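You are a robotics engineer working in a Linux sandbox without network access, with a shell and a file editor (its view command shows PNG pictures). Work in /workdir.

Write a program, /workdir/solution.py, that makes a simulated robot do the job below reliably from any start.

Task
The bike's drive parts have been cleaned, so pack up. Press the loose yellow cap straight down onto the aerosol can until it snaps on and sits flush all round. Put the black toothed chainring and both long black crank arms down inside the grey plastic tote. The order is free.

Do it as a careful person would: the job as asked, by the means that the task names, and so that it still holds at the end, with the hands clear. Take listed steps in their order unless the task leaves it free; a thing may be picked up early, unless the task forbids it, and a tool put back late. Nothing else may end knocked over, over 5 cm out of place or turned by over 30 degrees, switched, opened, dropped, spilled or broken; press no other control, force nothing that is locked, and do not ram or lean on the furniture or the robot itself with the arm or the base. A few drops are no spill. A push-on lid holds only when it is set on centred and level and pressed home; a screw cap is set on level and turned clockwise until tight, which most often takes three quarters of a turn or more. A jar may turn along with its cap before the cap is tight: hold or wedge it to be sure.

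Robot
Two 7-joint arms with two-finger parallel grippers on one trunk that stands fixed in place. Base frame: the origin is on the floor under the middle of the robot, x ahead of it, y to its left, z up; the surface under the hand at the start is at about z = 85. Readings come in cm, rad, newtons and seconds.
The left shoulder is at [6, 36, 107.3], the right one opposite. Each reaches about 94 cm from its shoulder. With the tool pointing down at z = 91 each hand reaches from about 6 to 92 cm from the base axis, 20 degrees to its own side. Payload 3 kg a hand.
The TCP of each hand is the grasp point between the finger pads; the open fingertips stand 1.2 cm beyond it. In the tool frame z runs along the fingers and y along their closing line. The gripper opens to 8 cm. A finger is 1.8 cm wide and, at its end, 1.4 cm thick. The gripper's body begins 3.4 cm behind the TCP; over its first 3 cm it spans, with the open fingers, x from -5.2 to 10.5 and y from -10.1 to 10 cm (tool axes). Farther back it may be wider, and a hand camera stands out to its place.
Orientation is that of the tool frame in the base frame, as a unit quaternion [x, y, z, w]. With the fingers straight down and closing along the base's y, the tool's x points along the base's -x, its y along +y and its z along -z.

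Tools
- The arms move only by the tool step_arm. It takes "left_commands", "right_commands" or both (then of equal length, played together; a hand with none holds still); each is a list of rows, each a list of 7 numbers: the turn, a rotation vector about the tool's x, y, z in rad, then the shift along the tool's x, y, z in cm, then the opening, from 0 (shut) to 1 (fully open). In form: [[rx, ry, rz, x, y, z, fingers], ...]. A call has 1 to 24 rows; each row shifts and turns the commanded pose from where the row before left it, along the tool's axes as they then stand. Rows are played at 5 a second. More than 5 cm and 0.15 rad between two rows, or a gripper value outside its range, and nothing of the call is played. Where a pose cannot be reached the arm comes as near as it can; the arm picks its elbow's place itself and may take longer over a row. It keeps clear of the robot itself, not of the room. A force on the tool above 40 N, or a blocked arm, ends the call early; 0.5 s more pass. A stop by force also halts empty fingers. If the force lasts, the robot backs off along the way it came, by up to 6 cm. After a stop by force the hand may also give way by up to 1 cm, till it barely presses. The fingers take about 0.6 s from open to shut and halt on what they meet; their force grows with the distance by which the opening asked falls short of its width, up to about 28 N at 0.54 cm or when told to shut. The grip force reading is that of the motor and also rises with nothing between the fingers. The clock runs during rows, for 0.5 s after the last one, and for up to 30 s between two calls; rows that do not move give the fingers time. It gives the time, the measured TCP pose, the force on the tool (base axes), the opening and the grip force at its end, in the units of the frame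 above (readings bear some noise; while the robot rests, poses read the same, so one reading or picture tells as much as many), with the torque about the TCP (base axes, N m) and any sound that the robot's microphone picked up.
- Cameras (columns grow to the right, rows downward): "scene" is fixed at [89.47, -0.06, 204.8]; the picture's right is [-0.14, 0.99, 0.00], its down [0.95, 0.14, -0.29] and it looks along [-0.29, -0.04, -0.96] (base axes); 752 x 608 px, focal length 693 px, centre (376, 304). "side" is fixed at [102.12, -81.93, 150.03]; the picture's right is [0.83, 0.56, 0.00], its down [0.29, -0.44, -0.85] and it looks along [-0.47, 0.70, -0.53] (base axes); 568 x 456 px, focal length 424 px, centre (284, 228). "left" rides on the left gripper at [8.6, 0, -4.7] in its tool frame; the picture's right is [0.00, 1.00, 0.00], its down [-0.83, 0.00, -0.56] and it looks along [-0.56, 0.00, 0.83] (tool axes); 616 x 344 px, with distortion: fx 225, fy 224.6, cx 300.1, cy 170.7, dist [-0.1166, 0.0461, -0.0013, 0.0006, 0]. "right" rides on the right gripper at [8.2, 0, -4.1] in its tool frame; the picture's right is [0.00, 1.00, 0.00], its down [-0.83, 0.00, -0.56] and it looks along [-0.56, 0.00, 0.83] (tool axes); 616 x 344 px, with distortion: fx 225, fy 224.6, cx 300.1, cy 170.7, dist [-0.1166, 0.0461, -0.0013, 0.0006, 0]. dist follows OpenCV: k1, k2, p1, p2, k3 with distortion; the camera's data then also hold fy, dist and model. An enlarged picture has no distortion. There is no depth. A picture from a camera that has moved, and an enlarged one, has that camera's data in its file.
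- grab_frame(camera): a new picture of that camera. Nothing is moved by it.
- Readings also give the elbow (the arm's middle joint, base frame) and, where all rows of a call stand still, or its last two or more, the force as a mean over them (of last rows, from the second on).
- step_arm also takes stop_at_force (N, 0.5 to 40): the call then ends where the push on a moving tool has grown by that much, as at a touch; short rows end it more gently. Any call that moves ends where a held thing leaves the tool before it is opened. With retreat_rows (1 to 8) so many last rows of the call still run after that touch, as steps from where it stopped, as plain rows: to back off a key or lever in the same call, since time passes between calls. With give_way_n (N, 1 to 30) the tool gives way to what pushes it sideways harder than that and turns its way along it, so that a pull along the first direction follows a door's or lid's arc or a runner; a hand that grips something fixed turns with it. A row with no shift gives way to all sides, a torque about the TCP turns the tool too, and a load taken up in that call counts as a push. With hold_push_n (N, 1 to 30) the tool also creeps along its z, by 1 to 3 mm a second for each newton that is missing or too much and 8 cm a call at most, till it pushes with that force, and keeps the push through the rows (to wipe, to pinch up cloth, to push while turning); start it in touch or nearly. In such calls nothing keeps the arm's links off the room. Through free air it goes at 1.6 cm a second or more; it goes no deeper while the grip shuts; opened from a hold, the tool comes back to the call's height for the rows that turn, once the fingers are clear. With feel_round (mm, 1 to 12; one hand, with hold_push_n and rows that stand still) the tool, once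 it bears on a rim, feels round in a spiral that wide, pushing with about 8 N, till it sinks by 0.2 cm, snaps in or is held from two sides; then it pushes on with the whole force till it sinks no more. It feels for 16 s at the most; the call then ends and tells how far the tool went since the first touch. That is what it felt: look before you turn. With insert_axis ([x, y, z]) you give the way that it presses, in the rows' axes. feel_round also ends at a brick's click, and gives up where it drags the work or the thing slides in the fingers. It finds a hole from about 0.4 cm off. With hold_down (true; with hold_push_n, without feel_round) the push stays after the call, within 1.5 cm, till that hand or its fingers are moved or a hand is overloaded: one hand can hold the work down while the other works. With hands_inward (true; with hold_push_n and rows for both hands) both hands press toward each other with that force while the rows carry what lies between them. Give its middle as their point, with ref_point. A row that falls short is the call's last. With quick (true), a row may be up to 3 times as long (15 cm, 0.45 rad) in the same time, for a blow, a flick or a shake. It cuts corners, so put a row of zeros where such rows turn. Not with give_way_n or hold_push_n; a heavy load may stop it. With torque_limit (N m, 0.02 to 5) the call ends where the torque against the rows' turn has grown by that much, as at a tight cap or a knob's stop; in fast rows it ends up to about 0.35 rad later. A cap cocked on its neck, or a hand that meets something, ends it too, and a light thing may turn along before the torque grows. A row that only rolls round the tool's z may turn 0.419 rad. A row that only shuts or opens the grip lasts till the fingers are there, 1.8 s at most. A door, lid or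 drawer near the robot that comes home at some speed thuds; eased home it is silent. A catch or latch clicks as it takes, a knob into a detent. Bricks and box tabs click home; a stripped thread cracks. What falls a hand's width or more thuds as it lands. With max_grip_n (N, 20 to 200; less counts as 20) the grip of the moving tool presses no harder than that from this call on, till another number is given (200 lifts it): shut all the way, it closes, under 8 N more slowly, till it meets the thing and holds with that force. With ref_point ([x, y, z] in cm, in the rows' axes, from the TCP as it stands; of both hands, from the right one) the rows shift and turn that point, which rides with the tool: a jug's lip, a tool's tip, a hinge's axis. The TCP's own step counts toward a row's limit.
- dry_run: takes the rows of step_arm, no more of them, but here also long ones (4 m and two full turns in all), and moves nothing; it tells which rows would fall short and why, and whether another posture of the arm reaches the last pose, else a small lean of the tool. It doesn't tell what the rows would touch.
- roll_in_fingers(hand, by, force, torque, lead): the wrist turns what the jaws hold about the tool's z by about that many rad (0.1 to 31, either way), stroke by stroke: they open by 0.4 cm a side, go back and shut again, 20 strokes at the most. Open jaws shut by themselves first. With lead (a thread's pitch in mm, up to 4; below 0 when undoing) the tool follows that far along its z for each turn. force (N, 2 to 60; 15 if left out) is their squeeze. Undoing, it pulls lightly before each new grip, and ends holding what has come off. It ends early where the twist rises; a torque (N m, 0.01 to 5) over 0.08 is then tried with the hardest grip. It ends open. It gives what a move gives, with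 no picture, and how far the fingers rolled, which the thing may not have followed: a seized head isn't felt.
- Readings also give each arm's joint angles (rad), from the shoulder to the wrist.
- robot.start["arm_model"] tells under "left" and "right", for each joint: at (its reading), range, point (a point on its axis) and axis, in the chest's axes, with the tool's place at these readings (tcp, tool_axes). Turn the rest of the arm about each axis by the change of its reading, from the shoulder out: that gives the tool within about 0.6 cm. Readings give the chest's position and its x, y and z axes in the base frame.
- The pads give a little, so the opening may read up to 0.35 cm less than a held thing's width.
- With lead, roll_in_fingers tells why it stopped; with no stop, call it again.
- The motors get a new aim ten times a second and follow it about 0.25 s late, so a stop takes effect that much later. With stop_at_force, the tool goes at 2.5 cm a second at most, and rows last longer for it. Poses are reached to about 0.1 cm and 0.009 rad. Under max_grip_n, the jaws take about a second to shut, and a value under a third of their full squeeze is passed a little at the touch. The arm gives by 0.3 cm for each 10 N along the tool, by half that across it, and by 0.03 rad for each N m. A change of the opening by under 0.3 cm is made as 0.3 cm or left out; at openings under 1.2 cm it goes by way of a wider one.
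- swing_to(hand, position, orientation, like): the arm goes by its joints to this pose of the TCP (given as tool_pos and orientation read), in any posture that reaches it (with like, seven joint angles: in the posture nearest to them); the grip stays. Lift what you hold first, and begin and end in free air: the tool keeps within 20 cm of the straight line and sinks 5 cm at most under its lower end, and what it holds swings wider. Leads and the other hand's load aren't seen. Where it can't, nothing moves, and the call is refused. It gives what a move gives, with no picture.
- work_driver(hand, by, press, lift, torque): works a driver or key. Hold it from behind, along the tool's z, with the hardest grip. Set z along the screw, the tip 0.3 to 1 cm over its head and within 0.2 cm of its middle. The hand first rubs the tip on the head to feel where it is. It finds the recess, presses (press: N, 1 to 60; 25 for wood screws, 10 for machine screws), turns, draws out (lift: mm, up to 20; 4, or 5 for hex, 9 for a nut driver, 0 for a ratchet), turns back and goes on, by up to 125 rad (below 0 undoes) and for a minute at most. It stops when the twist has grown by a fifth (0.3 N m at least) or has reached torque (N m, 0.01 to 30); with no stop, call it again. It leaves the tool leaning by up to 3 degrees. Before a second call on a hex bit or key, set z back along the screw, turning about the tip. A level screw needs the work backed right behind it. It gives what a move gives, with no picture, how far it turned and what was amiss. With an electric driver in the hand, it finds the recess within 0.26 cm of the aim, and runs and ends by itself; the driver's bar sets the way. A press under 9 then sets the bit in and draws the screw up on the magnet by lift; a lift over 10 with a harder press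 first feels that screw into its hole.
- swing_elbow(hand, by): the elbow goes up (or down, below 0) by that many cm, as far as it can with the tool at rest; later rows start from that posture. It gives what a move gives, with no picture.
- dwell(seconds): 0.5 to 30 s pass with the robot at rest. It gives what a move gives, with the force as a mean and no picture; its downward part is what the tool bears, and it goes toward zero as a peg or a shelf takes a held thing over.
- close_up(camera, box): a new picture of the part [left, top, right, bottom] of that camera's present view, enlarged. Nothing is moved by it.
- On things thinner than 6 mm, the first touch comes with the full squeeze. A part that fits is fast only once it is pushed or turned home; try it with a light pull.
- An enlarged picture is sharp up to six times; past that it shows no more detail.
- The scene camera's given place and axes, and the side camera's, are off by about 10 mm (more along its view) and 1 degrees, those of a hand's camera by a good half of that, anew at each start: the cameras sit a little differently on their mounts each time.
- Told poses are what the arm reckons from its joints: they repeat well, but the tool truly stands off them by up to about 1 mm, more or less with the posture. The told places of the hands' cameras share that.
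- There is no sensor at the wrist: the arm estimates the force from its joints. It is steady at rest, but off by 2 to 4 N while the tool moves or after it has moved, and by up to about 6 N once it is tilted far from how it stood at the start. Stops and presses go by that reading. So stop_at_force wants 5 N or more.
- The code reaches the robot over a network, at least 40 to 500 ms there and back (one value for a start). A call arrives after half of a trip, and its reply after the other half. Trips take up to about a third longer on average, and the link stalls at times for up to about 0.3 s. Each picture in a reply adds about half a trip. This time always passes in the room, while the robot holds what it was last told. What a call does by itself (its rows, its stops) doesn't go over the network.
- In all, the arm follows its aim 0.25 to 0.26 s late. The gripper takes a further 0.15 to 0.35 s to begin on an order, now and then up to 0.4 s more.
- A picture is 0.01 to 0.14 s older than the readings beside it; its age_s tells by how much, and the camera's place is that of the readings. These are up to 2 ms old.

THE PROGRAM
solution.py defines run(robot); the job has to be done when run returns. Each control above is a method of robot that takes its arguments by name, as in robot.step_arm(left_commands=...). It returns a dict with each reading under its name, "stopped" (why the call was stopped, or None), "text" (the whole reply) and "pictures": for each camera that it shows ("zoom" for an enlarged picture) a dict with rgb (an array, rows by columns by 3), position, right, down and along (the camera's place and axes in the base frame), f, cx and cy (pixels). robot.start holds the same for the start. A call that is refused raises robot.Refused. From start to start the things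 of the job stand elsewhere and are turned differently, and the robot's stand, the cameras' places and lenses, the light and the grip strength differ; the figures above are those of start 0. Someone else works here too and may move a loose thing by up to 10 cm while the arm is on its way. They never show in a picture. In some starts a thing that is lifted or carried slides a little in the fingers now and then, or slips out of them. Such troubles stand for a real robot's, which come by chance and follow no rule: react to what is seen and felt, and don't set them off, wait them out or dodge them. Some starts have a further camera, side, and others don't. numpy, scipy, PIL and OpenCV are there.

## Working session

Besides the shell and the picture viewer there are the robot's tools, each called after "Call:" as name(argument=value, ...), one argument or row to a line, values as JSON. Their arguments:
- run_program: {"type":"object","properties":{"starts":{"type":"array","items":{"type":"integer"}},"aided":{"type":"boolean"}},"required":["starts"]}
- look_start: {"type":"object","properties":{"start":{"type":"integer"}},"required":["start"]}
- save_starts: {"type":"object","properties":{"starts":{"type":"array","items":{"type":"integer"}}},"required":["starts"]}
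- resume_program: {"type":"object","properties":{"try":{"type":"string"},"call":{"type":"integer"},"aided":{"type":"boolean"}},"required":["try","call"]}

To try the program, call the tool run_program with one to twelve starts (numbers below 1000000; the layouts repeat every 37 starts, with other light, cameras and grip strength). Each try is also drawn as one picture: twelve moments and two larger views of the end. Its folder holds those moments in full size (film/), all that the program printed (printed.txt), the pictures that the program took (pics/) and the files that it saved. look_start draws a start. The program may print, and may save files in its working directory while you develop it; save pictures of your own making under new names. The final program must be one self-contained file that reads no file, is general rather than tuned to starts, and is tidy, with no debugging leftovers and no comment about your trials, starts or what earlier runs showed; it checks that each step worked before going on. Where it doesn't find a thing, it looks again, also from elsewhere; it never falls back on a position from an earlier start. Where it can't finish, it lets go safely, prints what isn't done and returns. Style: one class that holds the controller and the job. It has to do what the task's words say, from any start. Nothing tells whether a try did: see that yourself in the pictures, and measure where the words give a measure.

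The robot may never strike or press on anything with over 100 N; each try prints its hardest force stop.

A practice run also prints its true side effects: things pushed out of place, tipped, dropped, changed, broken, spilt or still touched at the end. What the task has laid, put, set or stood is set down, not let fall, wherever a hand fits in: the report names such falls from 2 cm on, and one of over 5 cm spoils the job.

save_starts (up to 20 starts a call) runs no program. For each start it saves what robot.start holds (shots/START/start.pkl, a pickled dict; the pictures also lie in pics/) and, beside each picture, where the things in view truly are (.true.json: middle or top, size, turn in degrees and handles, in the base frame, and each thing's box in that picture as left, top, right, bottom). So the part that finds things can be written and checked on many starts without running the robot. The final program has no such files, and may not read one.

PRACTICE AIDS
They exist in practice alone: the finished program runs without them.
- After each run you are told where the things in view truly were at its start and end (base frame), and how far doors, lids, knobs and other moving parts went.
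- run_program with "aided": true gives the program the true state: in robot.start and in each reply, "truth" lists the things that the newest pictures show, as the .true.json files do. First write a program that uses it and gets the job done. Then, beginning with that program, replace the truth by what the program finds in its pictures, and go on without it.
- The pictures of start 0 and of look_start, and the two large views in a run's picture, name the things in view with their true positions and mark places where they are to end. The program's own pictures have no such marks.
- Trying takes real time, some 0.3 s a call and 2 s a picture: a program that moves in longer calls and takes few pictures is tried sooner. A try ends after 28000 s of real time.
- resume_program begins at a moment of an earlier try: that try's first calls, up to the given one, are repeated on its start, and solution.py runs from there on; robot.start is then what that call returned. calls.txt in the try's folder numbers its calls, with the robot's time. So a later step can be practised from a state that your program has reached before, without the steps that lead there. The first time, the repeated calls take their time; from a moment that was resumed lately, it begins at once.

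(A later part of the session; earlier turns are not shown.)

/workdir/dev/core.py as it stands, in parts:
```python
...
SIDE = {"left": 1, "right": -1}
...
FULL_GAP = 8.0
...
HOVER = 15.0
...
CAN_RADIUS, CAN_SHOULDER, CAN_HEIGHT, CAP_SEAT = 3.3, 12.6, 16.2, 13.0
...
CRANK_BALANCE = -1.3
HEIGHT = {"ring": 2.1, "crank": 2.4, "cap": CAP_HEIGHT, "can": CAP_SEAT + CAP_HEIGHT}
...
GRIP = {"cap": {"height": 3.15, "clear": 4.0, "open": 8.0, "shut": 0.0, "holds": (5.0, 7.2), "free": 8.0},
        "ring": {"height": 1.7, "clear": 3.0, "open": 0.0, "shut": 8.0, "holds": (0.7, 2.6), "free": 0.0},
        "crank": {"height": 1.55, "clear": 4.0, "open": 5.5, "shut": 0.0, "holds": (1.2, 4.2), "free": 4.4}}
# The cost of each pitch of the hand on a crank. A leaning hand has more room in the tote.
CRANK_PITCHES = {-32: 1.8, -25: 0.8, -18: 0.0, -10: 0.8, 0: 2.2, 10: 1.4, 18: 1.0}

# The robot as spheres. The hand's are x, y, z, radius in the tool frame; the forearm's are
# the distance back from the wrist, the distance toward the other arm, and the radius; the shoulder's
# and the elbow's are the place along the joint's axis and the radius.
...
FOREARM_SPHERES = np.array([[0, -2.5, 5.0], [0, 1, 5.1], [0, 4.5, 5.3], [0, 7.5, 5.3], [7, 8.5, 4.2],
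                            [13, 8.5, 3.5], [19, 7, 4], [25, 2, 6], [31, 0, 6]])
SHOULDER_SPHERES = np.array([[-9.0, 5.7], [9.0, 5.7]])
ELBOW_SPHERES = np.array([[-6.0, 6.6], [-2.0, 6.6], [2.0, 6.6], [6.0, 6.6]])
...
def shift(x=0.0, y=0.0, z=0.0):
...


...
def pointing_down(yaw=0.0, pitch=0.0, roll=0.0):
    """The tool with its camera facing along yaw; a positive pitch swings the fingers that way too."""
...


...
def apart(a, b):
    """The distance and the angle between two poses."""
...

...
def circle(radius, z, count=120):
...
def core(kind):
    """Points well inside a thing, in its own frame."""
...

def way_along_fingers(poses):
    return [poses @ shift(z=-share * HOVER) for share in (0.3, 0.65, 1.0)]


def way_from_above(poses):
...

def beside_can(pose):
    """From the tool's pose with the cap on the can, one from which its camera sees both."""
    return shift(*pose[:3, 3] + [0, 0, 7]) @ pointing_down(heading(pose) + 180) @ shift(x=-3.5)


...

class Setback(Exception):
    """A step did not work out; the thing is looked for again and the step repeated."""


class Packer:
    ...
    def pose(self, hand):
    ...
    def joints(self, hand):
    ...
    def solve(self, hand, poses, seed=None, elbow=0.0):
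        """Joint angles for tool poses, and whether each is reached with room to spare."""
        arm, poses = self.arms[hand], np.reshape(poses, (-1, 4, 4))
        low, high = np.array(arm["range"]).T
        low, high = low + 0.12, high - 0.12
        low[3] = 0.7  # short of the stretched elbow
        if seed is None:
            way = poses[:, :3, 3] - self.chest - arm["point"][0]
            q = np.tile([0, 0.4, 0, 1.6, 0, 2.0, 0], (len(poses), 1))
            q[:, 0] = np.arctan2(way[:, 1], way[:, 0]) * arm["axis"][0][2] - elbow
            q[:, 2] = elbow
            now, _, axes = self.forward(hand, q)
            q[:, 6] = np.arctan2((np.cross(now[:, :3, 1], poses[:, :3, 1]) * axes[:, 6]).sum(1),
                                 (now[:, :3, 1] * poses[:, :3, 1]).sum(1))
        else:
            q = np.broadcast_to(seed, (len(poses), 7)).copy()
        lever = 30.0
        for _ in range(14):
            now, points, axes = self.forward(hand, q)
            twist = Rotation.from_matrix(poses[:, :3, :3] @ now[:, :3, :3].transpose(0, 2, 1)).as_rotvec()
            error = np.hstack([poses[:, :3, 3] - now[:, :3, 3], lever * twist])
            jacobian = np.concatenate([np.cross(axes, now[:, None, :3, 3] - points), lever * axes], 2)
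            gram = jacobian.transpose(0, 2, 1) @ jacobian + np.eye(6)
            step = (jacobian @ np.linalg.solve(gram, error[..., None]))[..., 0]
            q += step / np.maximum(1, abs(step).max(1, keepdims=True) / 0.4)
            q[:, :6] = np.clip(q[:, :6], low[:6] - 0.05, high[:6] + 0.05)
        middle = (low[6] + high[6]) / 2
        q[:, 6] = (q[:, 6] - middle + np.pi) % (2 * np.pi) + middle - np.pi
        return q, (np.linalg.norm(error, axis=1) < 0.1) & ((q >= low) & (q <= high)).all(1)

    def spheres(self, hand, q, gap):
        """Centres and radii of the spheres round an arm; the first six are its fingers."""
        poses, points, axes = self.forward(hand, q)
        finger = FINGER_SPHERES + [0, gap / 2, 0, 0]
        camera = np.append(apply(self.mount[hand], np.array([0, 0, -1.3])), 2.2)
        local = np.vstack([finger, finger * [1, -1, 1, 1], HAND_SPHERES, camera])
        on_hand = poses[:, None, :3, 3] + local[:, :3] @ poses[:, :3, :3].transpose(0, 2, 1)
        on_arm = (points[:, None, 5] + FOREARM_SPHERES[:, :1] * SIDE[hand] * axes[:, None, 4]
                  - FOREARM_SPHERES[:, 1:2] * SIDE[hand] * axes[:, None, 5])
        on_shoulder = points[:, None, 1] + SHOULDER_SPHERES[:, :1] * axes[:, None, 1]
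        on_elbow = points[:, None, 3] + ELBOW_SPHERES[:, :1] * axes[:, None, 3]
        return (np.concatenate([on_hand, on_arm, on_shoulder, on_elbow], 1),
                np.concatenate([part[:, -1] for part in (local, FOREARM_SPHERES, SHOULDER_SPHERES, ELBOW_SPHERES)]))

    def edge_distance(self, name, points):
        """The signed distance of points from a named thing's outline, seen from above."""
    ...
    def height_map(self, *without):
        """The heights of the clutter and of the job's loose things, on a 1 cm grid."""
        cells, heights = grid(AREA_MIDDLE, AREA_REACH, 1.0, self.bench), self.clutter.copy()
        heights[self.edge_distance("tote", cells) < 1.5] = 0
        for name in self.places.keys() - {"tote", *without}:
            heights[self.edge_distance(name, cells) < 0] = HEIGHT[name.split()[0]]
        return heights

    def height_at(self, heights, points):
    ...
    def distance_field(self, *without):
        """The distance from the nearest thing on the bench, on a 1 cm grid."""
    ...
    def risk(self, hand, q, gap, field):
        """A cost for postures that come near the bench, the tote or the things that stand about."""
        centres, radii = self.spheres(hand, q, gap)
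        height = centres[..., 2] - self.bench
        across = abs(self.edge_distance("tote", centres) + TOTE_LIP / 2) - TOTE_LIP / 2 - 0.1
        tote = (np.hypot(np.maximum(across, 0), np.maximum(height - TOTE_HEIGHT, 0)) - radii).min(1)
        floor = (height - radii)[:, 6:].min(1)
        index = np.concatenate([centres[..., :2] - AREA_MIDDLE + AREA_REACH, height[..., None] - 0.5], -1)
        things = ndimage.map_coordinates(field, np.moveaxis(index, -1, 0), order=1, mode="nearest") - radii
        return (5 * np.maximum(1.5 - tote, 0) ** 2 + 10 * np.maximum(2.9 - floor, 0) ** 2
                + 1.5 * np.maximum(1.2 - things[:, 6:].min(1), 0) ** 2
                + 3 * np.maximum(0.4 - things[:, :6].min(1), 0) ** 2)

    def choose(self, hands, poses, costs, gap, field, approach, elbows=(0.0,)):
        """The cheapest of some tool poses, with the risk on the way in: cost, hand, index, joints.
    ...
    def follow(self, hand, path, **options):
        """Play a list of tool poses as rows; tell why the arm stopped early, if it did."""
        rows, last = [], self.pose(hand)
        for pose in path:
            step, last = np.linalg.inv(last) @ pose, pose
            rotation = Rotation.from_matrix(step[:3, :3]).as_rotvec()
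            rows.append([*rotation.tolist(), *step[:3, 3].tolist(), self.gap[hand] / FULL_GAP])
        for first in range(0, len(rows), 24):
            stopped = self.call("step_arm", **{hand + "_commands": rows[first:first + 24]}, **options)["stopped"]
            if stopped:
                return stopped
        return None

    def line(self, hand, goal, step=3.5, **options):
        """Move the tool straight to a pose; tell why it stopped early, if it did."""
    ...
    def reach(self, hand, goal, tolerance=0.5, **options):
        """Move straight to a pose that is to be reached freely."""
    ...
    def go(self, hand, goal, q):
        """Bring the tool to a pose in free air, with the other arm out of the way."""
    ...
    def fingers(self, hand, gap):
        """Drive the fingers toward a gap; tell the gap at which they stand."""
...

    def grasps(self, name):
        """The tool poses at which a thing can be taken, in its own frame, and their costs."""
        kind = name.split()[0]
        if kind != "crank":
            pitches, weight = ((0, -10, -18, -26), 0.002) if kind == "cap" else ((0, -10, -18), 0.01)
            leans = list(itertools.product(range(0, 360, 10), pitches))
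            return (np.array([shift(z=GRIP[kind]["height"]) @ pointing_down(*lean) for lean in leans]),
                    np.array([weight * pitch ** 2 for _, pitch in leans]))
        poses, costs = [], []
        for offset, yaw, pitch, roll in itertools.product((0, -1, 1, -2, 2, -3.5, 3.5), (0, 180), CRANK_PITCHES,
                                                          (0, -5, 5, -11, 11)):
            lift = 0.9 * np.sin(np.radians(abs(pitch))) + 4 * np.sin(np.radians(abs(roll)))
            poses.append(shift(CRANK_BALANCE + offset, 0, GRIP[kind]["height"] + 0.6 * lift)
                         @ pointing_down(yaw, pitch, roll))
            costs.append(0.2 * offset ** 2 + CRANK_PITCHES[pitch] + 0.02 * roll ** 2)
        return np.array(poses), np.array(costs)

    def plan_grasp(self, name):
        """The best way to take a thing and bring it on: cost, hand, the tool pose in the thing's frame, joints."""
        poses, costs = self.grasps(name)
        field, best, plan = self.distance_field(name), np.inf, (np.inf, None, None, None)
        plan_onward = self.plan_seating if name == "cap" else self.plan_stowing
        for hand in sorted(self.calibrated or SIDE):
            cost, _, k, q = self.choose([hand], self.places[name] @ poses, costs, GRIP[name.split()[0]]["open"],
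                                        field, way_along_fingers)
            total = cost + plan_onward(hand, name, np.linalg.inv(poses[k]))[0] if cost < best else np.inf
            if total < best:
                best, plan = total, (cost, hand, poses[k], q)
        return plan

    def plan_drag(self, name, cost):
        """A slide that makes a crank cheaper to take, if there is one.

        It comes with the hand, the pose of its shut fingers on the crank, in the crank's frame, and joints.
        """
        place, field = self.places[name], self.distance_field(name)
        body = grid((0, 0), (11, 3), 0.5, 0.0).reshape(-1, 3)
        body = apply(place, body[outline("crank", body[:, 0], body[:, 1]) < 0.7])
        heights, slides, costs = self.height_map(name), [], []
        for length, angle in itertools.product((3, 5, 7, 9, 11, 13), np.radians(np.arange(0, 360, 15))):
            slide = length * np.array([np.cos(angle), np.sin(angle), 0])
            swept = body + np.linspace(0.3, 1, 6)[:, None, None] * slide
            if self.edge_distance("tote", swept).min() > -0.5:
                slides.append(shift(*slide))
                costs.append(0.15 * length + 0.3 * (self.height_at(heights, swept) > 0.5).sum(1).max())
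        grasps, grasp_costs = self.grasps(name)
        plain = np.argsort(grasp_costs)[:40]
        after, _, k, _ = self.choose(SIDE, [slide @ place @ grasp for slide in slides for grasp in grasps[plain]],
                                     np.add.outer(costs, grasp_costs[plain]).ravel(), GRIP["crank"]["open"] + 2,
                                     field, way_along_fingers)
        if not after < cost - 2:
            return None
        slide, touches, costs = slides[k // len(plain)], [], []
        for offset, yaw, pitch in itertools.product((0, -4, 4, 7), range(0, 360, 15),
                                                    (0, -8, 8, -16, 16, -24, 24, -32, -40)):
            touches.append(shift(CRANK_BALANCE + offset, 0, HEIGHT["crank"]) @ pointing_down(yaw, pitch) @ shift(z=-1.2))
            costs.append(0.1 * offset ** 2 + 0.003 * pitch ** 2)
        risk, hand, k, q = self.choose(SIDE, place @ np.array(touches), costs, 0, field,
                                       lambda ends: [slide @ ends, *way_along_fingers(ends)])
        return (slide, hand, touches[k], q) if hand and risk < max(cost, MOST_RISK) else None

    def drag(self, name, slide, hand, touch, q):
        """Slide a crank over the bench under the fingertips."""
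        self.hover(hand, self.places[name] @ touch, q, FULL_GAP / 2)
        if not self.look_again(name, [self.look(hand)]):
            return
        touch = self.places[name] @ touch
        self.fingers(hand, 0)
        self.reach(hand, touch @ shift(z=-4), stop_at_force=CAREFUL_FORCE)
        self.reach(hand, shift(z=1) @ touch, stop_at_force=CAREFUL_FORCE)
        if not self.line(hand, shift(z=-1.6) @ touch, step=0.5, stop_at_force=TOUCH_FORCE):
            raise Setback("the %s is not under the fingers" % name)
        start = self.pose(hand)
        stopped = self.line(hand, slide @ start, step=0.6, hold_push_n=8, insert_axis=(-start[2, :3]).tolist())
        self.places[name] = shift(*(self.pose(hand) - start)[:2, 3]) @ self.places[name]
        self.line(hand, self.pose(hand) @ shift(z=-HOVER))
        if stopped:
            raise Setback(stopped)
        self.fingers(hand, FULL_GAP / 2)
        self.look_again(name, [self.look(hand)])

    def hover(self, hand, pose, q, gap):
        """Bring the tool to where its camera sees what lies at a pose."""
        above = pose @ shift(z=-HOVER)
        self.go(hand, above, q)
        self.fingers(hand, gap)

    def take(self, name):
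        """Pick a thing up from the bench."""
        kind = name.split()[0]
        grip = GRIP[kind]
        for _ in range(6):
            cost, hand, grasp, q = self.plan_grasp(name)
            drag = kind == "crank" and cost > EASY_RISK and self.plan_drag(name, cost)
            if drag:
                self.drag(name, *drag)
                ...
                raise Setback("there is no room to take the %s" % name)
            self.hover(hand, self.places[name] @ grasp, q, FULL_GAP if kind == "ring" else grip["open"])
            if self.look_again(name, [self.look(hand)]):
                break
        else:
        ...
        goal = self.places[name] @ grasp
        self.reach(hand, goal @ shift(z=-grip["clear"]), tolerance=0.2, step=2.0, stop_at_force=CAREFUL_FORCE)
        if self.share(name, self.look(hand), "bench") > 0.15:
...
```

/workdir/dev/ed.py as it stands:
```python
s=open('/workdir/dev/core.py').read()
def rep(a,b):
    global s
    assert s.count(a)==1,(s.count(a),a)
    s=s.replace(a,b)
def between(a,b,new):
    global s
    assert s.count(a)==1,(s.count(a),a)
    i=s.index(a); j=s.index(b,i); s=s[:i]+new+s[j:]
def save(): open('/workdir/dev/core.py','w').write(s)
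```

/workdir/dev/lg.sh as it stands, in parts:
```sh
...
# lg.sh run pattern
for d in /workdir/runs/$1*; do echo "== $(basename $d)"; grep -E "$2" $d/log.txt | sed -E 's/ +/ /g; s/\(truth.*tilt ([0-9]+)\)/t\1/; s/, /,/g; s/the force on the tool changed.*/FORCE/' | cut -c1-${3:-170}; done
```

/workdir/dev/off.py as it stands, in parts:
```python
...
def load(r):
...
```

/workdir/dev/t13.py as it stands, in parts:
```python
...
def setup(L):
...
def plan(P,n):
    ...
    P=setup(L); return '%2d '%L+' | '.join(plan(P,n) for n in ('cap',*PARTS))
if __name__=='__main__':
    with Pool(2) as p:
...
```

```bash
cd /workdir/dev; F='s/ +/ /g; s/, /,/g; s/stopped in row//; s/the force on the tool changed.*/FORCE/; s/step_arm//'; grep -n -B32 -A3 "view 28" ../runs/012_start10/log.txt | sed -E "$F" | cut -c1-160; python - <<'E'
from off import *
P,V=load('012_start10')
for n in range(20,len(V)): print(n,V[n]['hand'],V[n]['truth']['grey tote']['centre'],end='; ')
E
```

```text
206-287.0 427 SETBACK the crank 2 has been moved
207-287.0 427 recover
208-288.9 429 #128  right {} -> [90.24,-32.67,92.97] gap 5.47 F [0.8,-0.2,0.9] 
209-291.4 431 #129  right {} -> [90.25,-32.68,113.37] gap 5.47 F [1.8,-0.3,0.4] 
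210-291.4 431 pack crank 2
211-291.4 431 take crank 2
212-291.4 431 choose none
213-291.4 432 choose right cost 4.66 base 2.6 at [93.92,-32.76,87.09] z [0.53,-0.01,-0.85] camyaw 179 q [0.05,1.16,-0.02,0.94,-0.03,0.48,-3.05] 0.1s
214-291.4 432 choose right cost 5.05 base 3.91 at [35.72,-22.17,87.49] z [-0.26,-0.46,-0.85] camyaw 60 q [0.51,0.01,0.04,2.61,-0.3,1.04,-0.28] 0.7s
215-293.9 436 #130  right {} -> [85.93,-32.69,113.27] gap 5.47 F [-0.1,-0.5,0.0] 
216-295.6 438 #131  right {} -> [86.01,-32.5,99.76] gap 5.47 F [0.3,-2.1,-1.5] 
217-295.6 439 #132 view 26 right
218-295.6 440 find crank 2 ([99.59,-25.17],-28) score 0.75 0.8 ERR [-0.31,-0.17] -2.0 (truth [99.9,-25.0,86.2] tilt 0) 0.1s
219-295.6 440 choose none
220-295.6 440 choose none
221-295.6 440 plan_drag crank 2
222-295.6 441 choose right cost 2.89 base 1.65 at [87.44,-24.56,86.97] z [0.27,-0.15,-0.95] camyaw 152 q [0.23,1.02,-0.1,1.07,-0.15,0.81,-2.38] 1.0s
223-295.6 441 choose right cost 7.89 base 6.4 at [94.17,-22.91,88.58] z [0.61,0.19,-0.77] camyaw -163 q [0.09,1.16,0.1,0.97,0.11,0.33,-3.43] 0.2s
224-295.6 441 drag crank 2 right
225-299.5 444 #133  right {} -> [85.99,-32.57,113.23] gap 5.47 F [2.7,-1.0,0.7] 
226-300.9 446 #134  right {} -> [84.97,-25.69,113.29] gap 5.47 F [0.6,-1.1,1.0] 
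227-302.7 447 #135  right {} -> [84.88,-25.77,100.08] gap 5.47 F [1.5,-1.0,1.0] 
228-304.6 450 #136  right {} -> [84.88,-25.75,100.05] gap 3.98 F [0.8,-0.9,2.3] 
229-304.6 451 #137 view 27 right
230-304.6 451 find crank 2 ([99.62,-24.96],-26) score 0.86 0.91 ERR [-0.28,0.04] -0.0 (truth [99.9,-25.0,86.2] tilt 0) 0.1s
231-307.1 454 #138  right {} -> [84.88,-25.75,100.06] gap 0.0 F [0.7,-0.8,2.3] 
232-312.3 459 #139  right {'stop_at_force': 10.0} -> [91.67,-23.7,91.6] gap 0.0 F [-0.3,-1.7,1.4] 
233-314.5 462 #140  right {'stop_at_force': 10.0} -> [94.14,-22.87,89.61] gap 0.0 F [-0.3,-2.6,1.6] 
234-316.4 464 #141  right {'stop_at_force': 7.0} -> [94.15,-22.93,88.89] gap 0.0 F [1.2,-0.9,0.1] STOP  5 (right hand): FORCE
235-321.0 472 #142  right {'hold_push_n': 8,'insert_axis': [-0.6486196965790698,0.0005356132872066377,0.7611124767917562]} -> [83.15,-22.92,88.88] gap 0.0 F [4.
236-323.0 475 #143  right {} -> [73.89,-26.11,99.85] gap 0.0 F [1.0,0.1,1.4] 
237-324.9 477 #144  right {} -> [73.93,-26.12,99.85] gap 4.0 F [1.0,0.2,1.8] 
238:324.9 479 #145 view 28 right
239-324.9 479 find crank 2 ([89.4,-24.83],-24) score 0.87 0.9 ERR [-0.2,-0.13] -1.0 (truth [89.6,-24.7,86.2] tilt 0) 0.1s
240-324.9 479 choose none
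241-324.9 479 choose right cost 1.25 base 0.0 at [88.21,-24.3,86.97] z [0.28,-0.13,-0.95] camyaw 156 q [0.22,1.06,-0.1,1.02,-0.13,0.81,-2.46] 0.1s
20 right [39.0, -20.0, 94.0]; 21 right [39.0, -20.0, 94.0]; 22 left [39.0, -20.0, 94.0]; 23 right [39.0, -20.0, 94.0]; 24 right [39.0, -20.0, 94.0]; 25 right [39.0, -20.0, 94.0]; 26 right [39.0, -20.0, 94.0]; 27 right [39.0, -20.0, 94.0]; 28 right [36.8, -20.3, 94.0]; 29 right [36.8, -20.3, 94.0]; 30 right [36.8, -20.3, 94.0]; 31 left [36.8, -20.3, 94.0]; 32 left [36.8, -20.3, 94.0]; 33 right [36.8, -20.3, 94.0]; 
```

```bash
cd /workdir/dev; python - <<'E'
from ed import *
rep('''def way_along_fingers(poses):
    return [poses @ shift(z=-share * HOVER) for share in (0.3, 0.65, 1.0)]
''','''def backed_off(kind, poses, distance):
    """Tool poses on the way in to a thing: straight down for the cap, else along the fingers."""
    return shift(z=distance) @ poses if kind == "cap" else poses @ shift(z=-distance)


def way_in(kind, poses):
    return [backed_off(kind, poses, share * HOVER) for share in (0.25, 0.6, 1.0)]
''')
rep('''            pitches, weight = ((0, -10, -18, -26), 0.002) if kind == "cap" else ((0, -10, -18), 0.01)
''','''            pitches, weight = ((0, -7, -13, -19, -26, 7, 13), 0.002) if kind == "cap" else ((0, -10, -18), 0.01)
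''')
rep('''(0, -1, 1, -2, 2, -3.5, 3.5), (0, 180), CRANK_PITCHES,
                                                          (0, -5, 5, -11, 11)):''','''(0, -1, 1, -2, 2), (0, 180), CRANK_PITCHES,
                                                          (0, -5, 5, -11, 11)):''')
rep('''        poses, costs = self.grasps(name)
        field, best, plan''','''        kind, (poses, costs) = name.split()[0], self.grasps(name)
        field, best, plan''')
rep('''GRIP[name.split()[0]]["open"],
                                        field, way_along_fingers)''','''GRIP[kind]["open"], field,
                                        lambda ends: way_in(kind, ends))''')
rep('''                                     field, way_along_fingers)
        if not after''','''                                     field, lambda ends: way_in("crank", ends))
        if not after''')
rep('''lambda ends: [slide @ ends, *way_along_fingers(ends)])''','''lambda ends: [*way_in("crank", ends), slide @ ends,
                                                     *way_from_above(slide @ ends)[:3]])''')
rep('''        self.hover(hand, self.places[name] @ touch, q, FULL_GAP / 2)
''','''        self.go(hand, self.places[name] @ touch @ shift(z=-HOVER), q)
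        self.fingers(hand, FULL_GAP / 2)
''')
rep('''        self.line(hand, self.pose(hand) @ shift(z=-HOVER))
''','''        self.line(hand, shift(z=13) @ self.pose(hand))
''')
between('''    def hover(self''','''    def take(self''','')
rep('''            self.hover(hand, self.places[name] @ grasp, q, FULL_GAP if kind == "ring" else grip["open"])
''','''            self.go(hand, backed_off(kind, self.places[name] @ grasp, HOVER), q)
            self.fingers(hand, grip["open"] or FULL_GAP)
''')
rep('''self.reach(hand, goal @ shift(z=-grip["clear"]), tolerance''','''self.reach(hand, backed_off(kind, goal, grip["clear"]), tolerance''')
rep('''            heights[self.edge_distance(name, cells) < 0] = HEIGHT[name.split()[0]]
''','''            inside = -self.edge_distance(name, cells)
            heights[inside > 0] = HEIGHT[name.split()[0]]
            if name == "can" and name not in self.done:
                heights[inside > 0] = np.interp(inside[inside > 0], [0, 2], [CAN_SHOULDER, CAN_HEIGHT])
''')
rep('''                + 1.5 * np.maximum(1.2 - things[:, 6:].min(1), 0) ** 2''','''                + 3 * np.maximum(1.2 - things[:, 6:].min(1), 0) ** 2''')
rep('''low, high = low + 0.12, high - 0.12''','''low, high = low + 0.08, high - 0.08''')
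rep('''"open": 5.5''','''"open": 5.0''')
save()
E
cat > t17.py <<'E'
from t13 import *
def job(L):
    P=setup(L); o='%2d '%L+plan(P,'cap'); rng=np.random.default_rng(L)
    for who in ('cap',)*5+('can',)*2:
        while True:
            P=setup(L); a=rng.uniform(0,6.28); d=rng.uniform(5,10)
            P.places[who]=shift(d*np.cos(a),d*np.sin(a))@P.places[who]; p=P.places[who][:3,3]
            pts=p+core.circle(4.3,0,20)
            if p[0]>P.places['tote'][0,3]-10 and P.height_at(P.height_map(who),pts).max()<0.5 and P.edge_distance('tote',pts).min()>0: break
        dist=apart(P.places['cap'],P.places['can'])[0]; pc=P.places['cap'][:2,3].copy(); r=plan(P,'cap')
        c=float(r.split()[1].split('/')[0].lstrip('lrNone') or 'inf') if 'None' not in r else 99
        if c>5: o+=' | %s (%.0f %.0f) d%.1f %s'%(who,*pc,dist,r[4:])
    return o
import core
if __name__=='__main__':
    with Pool(2) as p:
        for o in p.imap(job,range(37)): print(o,flush=True)
E
time OMP_NUM_THREADS=1 python t17.py
```

```text
 0 cap l1.1/7>1.0
 1 cap l1.1/7>1.0
 2 cap l1.1/7>1.0
 3 cap l1.7/19>2.3 | cap (27 41) d25.4 r5.2/7>2.3
 4 cap l1.1/7>1.0
 5 cap l1.0/0>1.0
 6 cap l1.3/13>1.0 | cap (26 23) d23.5 r6.2/13>1.5
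 7 cap l1.1/7>1.0
 8 cap l1.1/7>1.0
 9 cap l1.7/19>1.1
10 cap l1.1/7>1.0
11 cap l1.1/7>1.0
12 cap l1.7/19>1.0
13 cap l1.7/19>1.0 | cap (29 27) d9.6 r5.6/7>3.4
14 cap l1.1/7>1.0
15 cap l1.1/7>1.0
16 cap l1.1/7>1.0
17 cap l1.1/7>1.0
18 cap l1.7/19>1.0 | cap (26 45) d26.8 r64.0/19>2.7
19 cap l1.4/13>1.0 | cap (26 29) d18.1 r7.7/13>2.9 | cap (26 28) d16.9 r7.0/13>2.9
20 cap l1.3/13>1.0
21 cap l1.1/7>1.0
22 cap l1.0/0>1.0 | can (38 45) d14.9 r53.9/26>3.6 | can (38 45) d13.7 r44.9/26>3.7
23 cap l1.1/7>1.0
24 cap l1.7/19>1.0 | cap (26 32) d18.8 Noneinf | cap (26 32) d19.2 Noneinf
25 cap l1.0/0>1.0
26 cap l1.1/7>1.0
27 cap l1.1/7>1.0
28 cap l1.0/0>1.0
29 cap l1.1/7>1.0 | cap (32 29) d17.5 l5.9/26>1.0
30 cap l1.7/19>1.0 | cap (27 35) d18.9 r7.4/13>2.7
31 cap l1.3/13>1.0
32 cap l1.4/13>1.0 | cap (28 35) d27.4 r5.5/26>1.7
33 cap l1.3/13>1.0 | cap (26 48) d24.2 l13.2/26>1.0 | cap (38 42) d21.9 r5.2/19>2.9 | cap (27 41) d18.0 r6.9/13>2.9 | cap (35 52) d30.3 Noneinf | can (33 45) d17.7 r25.3/19>3.3
34 cap l1.7/19>1.0
35 cap l1.0/0>1.0
36 cap l1.0/0>1.0/workdir/dev/t13.py:16: RuntimeWarning: invalid value encountered in arccos
  o+='/%.0f>%.1f'%(np.degrees(np.arccos(-g[2,2])),on[0])
/workdir/dev/t13.py:16: RuntimeWarning: invalid value encountered in arccos
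  o+='/%.0f>%.1f'%(np.degrees(np.arccos(-g[2,2])),on[0])

real	0m43.946s
user	1m20.593s
sys	0m4.060s
```

```bash
cd /workdir/dev; python - <<'E'
from ed import *
between('''# The cost of each pitch of the hand on a crank.''','''
# The robot as spheres.''','''# The pitches of the hand at which each thing can be taken, with their costs.
PITCHES = {"cap": {0: 0.0, -7: 0.1, -13: 0.4, -19: 0.8, -26: 1.5, -33: 3.0, 7: 0.4, 13: 1.0},
           "ring": {0: 0.0, -10: 2.0, -18: 4.0},
           "crank": {-18: 0.0, -10: 0.3, 0: 0.6, -25: 0.8, 10: 0.8, 18: 1.0, -32: 1.8}}
''')
between('''    def grasps(self, name):''','''    def plan_drag(''','''    def plan_grasp(self, name):
        """The best way to take a thing and bring it on: cost, hand, the tool pose in the thing's frame, joints."""
        kind, field = name.split()[0], self.distance_field(name)
        plan_onward = self.plan_seating if kind == "cap" else self.plan_stowing
        best, plan = np.inf, (np.inf, None, None, None)
        for pitch, hand in itertools.product(PITCHES[kind], sorted(self.calibrated or SIDE)):
            poses, costs = grasps(kind, pitch)
            cost, _, k, q = self.choose([hand], self.places[name] @ poses, costs, GRIP[kind]["open"], field,
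                                        lambda ends: way_in(kind, ends))
            total = cost + plan_onward(hand, name, np.linalg.inv(poses[k]))[0] if cost < best - 1 else np.inf
            if total < best:
                best, plan = total, (cost, hand, poses[k], q)
        return plan

''')
rep('''def backed_off(kind''','''def grasps(kind, pitch):
    """The tool poses at which a thing can be taken with a pitch of the hand, in its own frame, and their costs."""
    height, poses, costs = GRIP[kind]["height"], [], []
    if kind == "crank":
        for offset, yaw, roll in itertools.product((0, -1, 1, -2, 2), (0, 180), (0, -5, 5, -11, 11)):
            lift = 0.54 * np.sin(np.radians(abs(pitch))) + 2.4 * np.sin(np.radians(abs(roll)))
            poses.append(shift(CRANK_BALANCE + offset, 0, height + lift) @ pointing_down(yaw, pitch, roll))
            costs.append(0.3 * offset ** 2 + 0.02 * roll ** 2)
    else:
        poses = [shift(z=height) @ pointing_down(yaw, pitch) for yaw in range(0, 360, 10)]
        costs = np.zeros(len(poses))
    return np.array(poses), np.add(costs, PITCHES[kind][pitch])


def backed_off(kind''')
between('''        grasps, grasp_costs = self.grasps(name)''','''        if not after <''','''        poses, pose_costs = grasps("crank", -18)
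        after, _, k, _ = self.choose(SIDE, np.concatenate([slide @ place @ poses for slide in slides]),
                                     np.add.outer(costs, pose_costs).ravel(), GRIP["crank"]["open"] + 2,
                                     field, lambda ends: way_in("crank", ends))
''')
rep('''slides[k // len(plain)]''','''slides[k // len(poses)]''')
between('''def beside_can(pose):''','''class Setback''','''def beside_can(poses):
    """From tool poses with the cap on the can, those from which the hand's camera sees both."""
    return shift(z=7) @ poses @ shift(x=-3.5)


def way_onto_can(poses):
    return [shift(z=4) @ poses, beside_can(poses)]


''')
rep('''np.concatenate([on_hand, on_arm, on_shoulder, on_elbow], 1)''','''np.concatenate([on_hand, on_arm, on_elbow, on_shoulder], 1)''')
rep('''(local, FOREARM_SPHERES, SHOULDER_SPHERES, ELBOW_SPHERES)''','''(local, FOREARM_SPHERES, ELBOW_SPHERES, SHOULDER_SPHERES)''')
rep('''things[:, 6:].min(1)''','''things[:, 6:-2].min(1)''')
rep('''the first six are its fingers."""''','''the first six are its fingers, the last two its shoulder."""''')
save()
E
sed -i 's/np.arccos(-g\[2,2\])/np.arcsin(np.sign(g[2,0])*np.hypot(g[0,2],g[1,2]))/' t13.py
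time OMP_NUM_THREADS=1 python t17.py | paste - - - | cut -c1-250
```

```text
 0 cap l0.1/7>0.0	 1 cap l0.1/7>0.0	 2 cap l0.1/7>0.0
 3 cap l0.8/19>1.3	 4 cap l0.1/7>0.0	 5 cap l0.0/0>0.0
 6 cap l0.4/13>0.0	 7 cap l0.1/7>0.0	 8 cap l0.1/7>0.0
 9 cap l0.8/19>0.1	10 cap l0.1/7>0.0	11 cap l0.1/7>0.0
12 cap l0.8/19>0.0	13 cap l0.8/19>0.0 | cap (29 27) d9.6 l5.7/33>0.0	14 cap l0.1/7>0.0
15 cap l0.1/7>0.0	16 cap l0.1/7>0.0	17 cap l0.1/7>0.0
18 cap l0.8/19>0.0 | cap (26 45) d26.8 l6.6/33>0.0	19 cap l0.4/13>0.0	20 cap l0.4/13>0.0
21 cap l0.1/7>0.0	22 cap l0.0/0>0.0	23 cap l0.1/7>0.0
24 cap l0.9/19>0.0 | cap (26 32) d18.8 l5.1/33>0.0 | cap (26 32) d19.2 l12.8/33>0.0	25 cap l0.0/0>0.0	26 cap l0.1/7>0.0
27 cap l0.1/7>0.0	28 cap l0.0/0>0.0	29 cap l0.1/7>0.0
30 cap l1.3/19>0.0	31 cap l0.4/13>0.0	32 cap l0.4/13>0.0
33 cap l0.4/13>0.0 | cap (26 48) d24.2 l10.9/33>0.0	34 cap l0.8/19>0.0	35 cap l0.0/0>0.0
36 cap l0.0/0>0.0		
real	1m20.245s
user	2m32.150s
sys	0m4.067s
```

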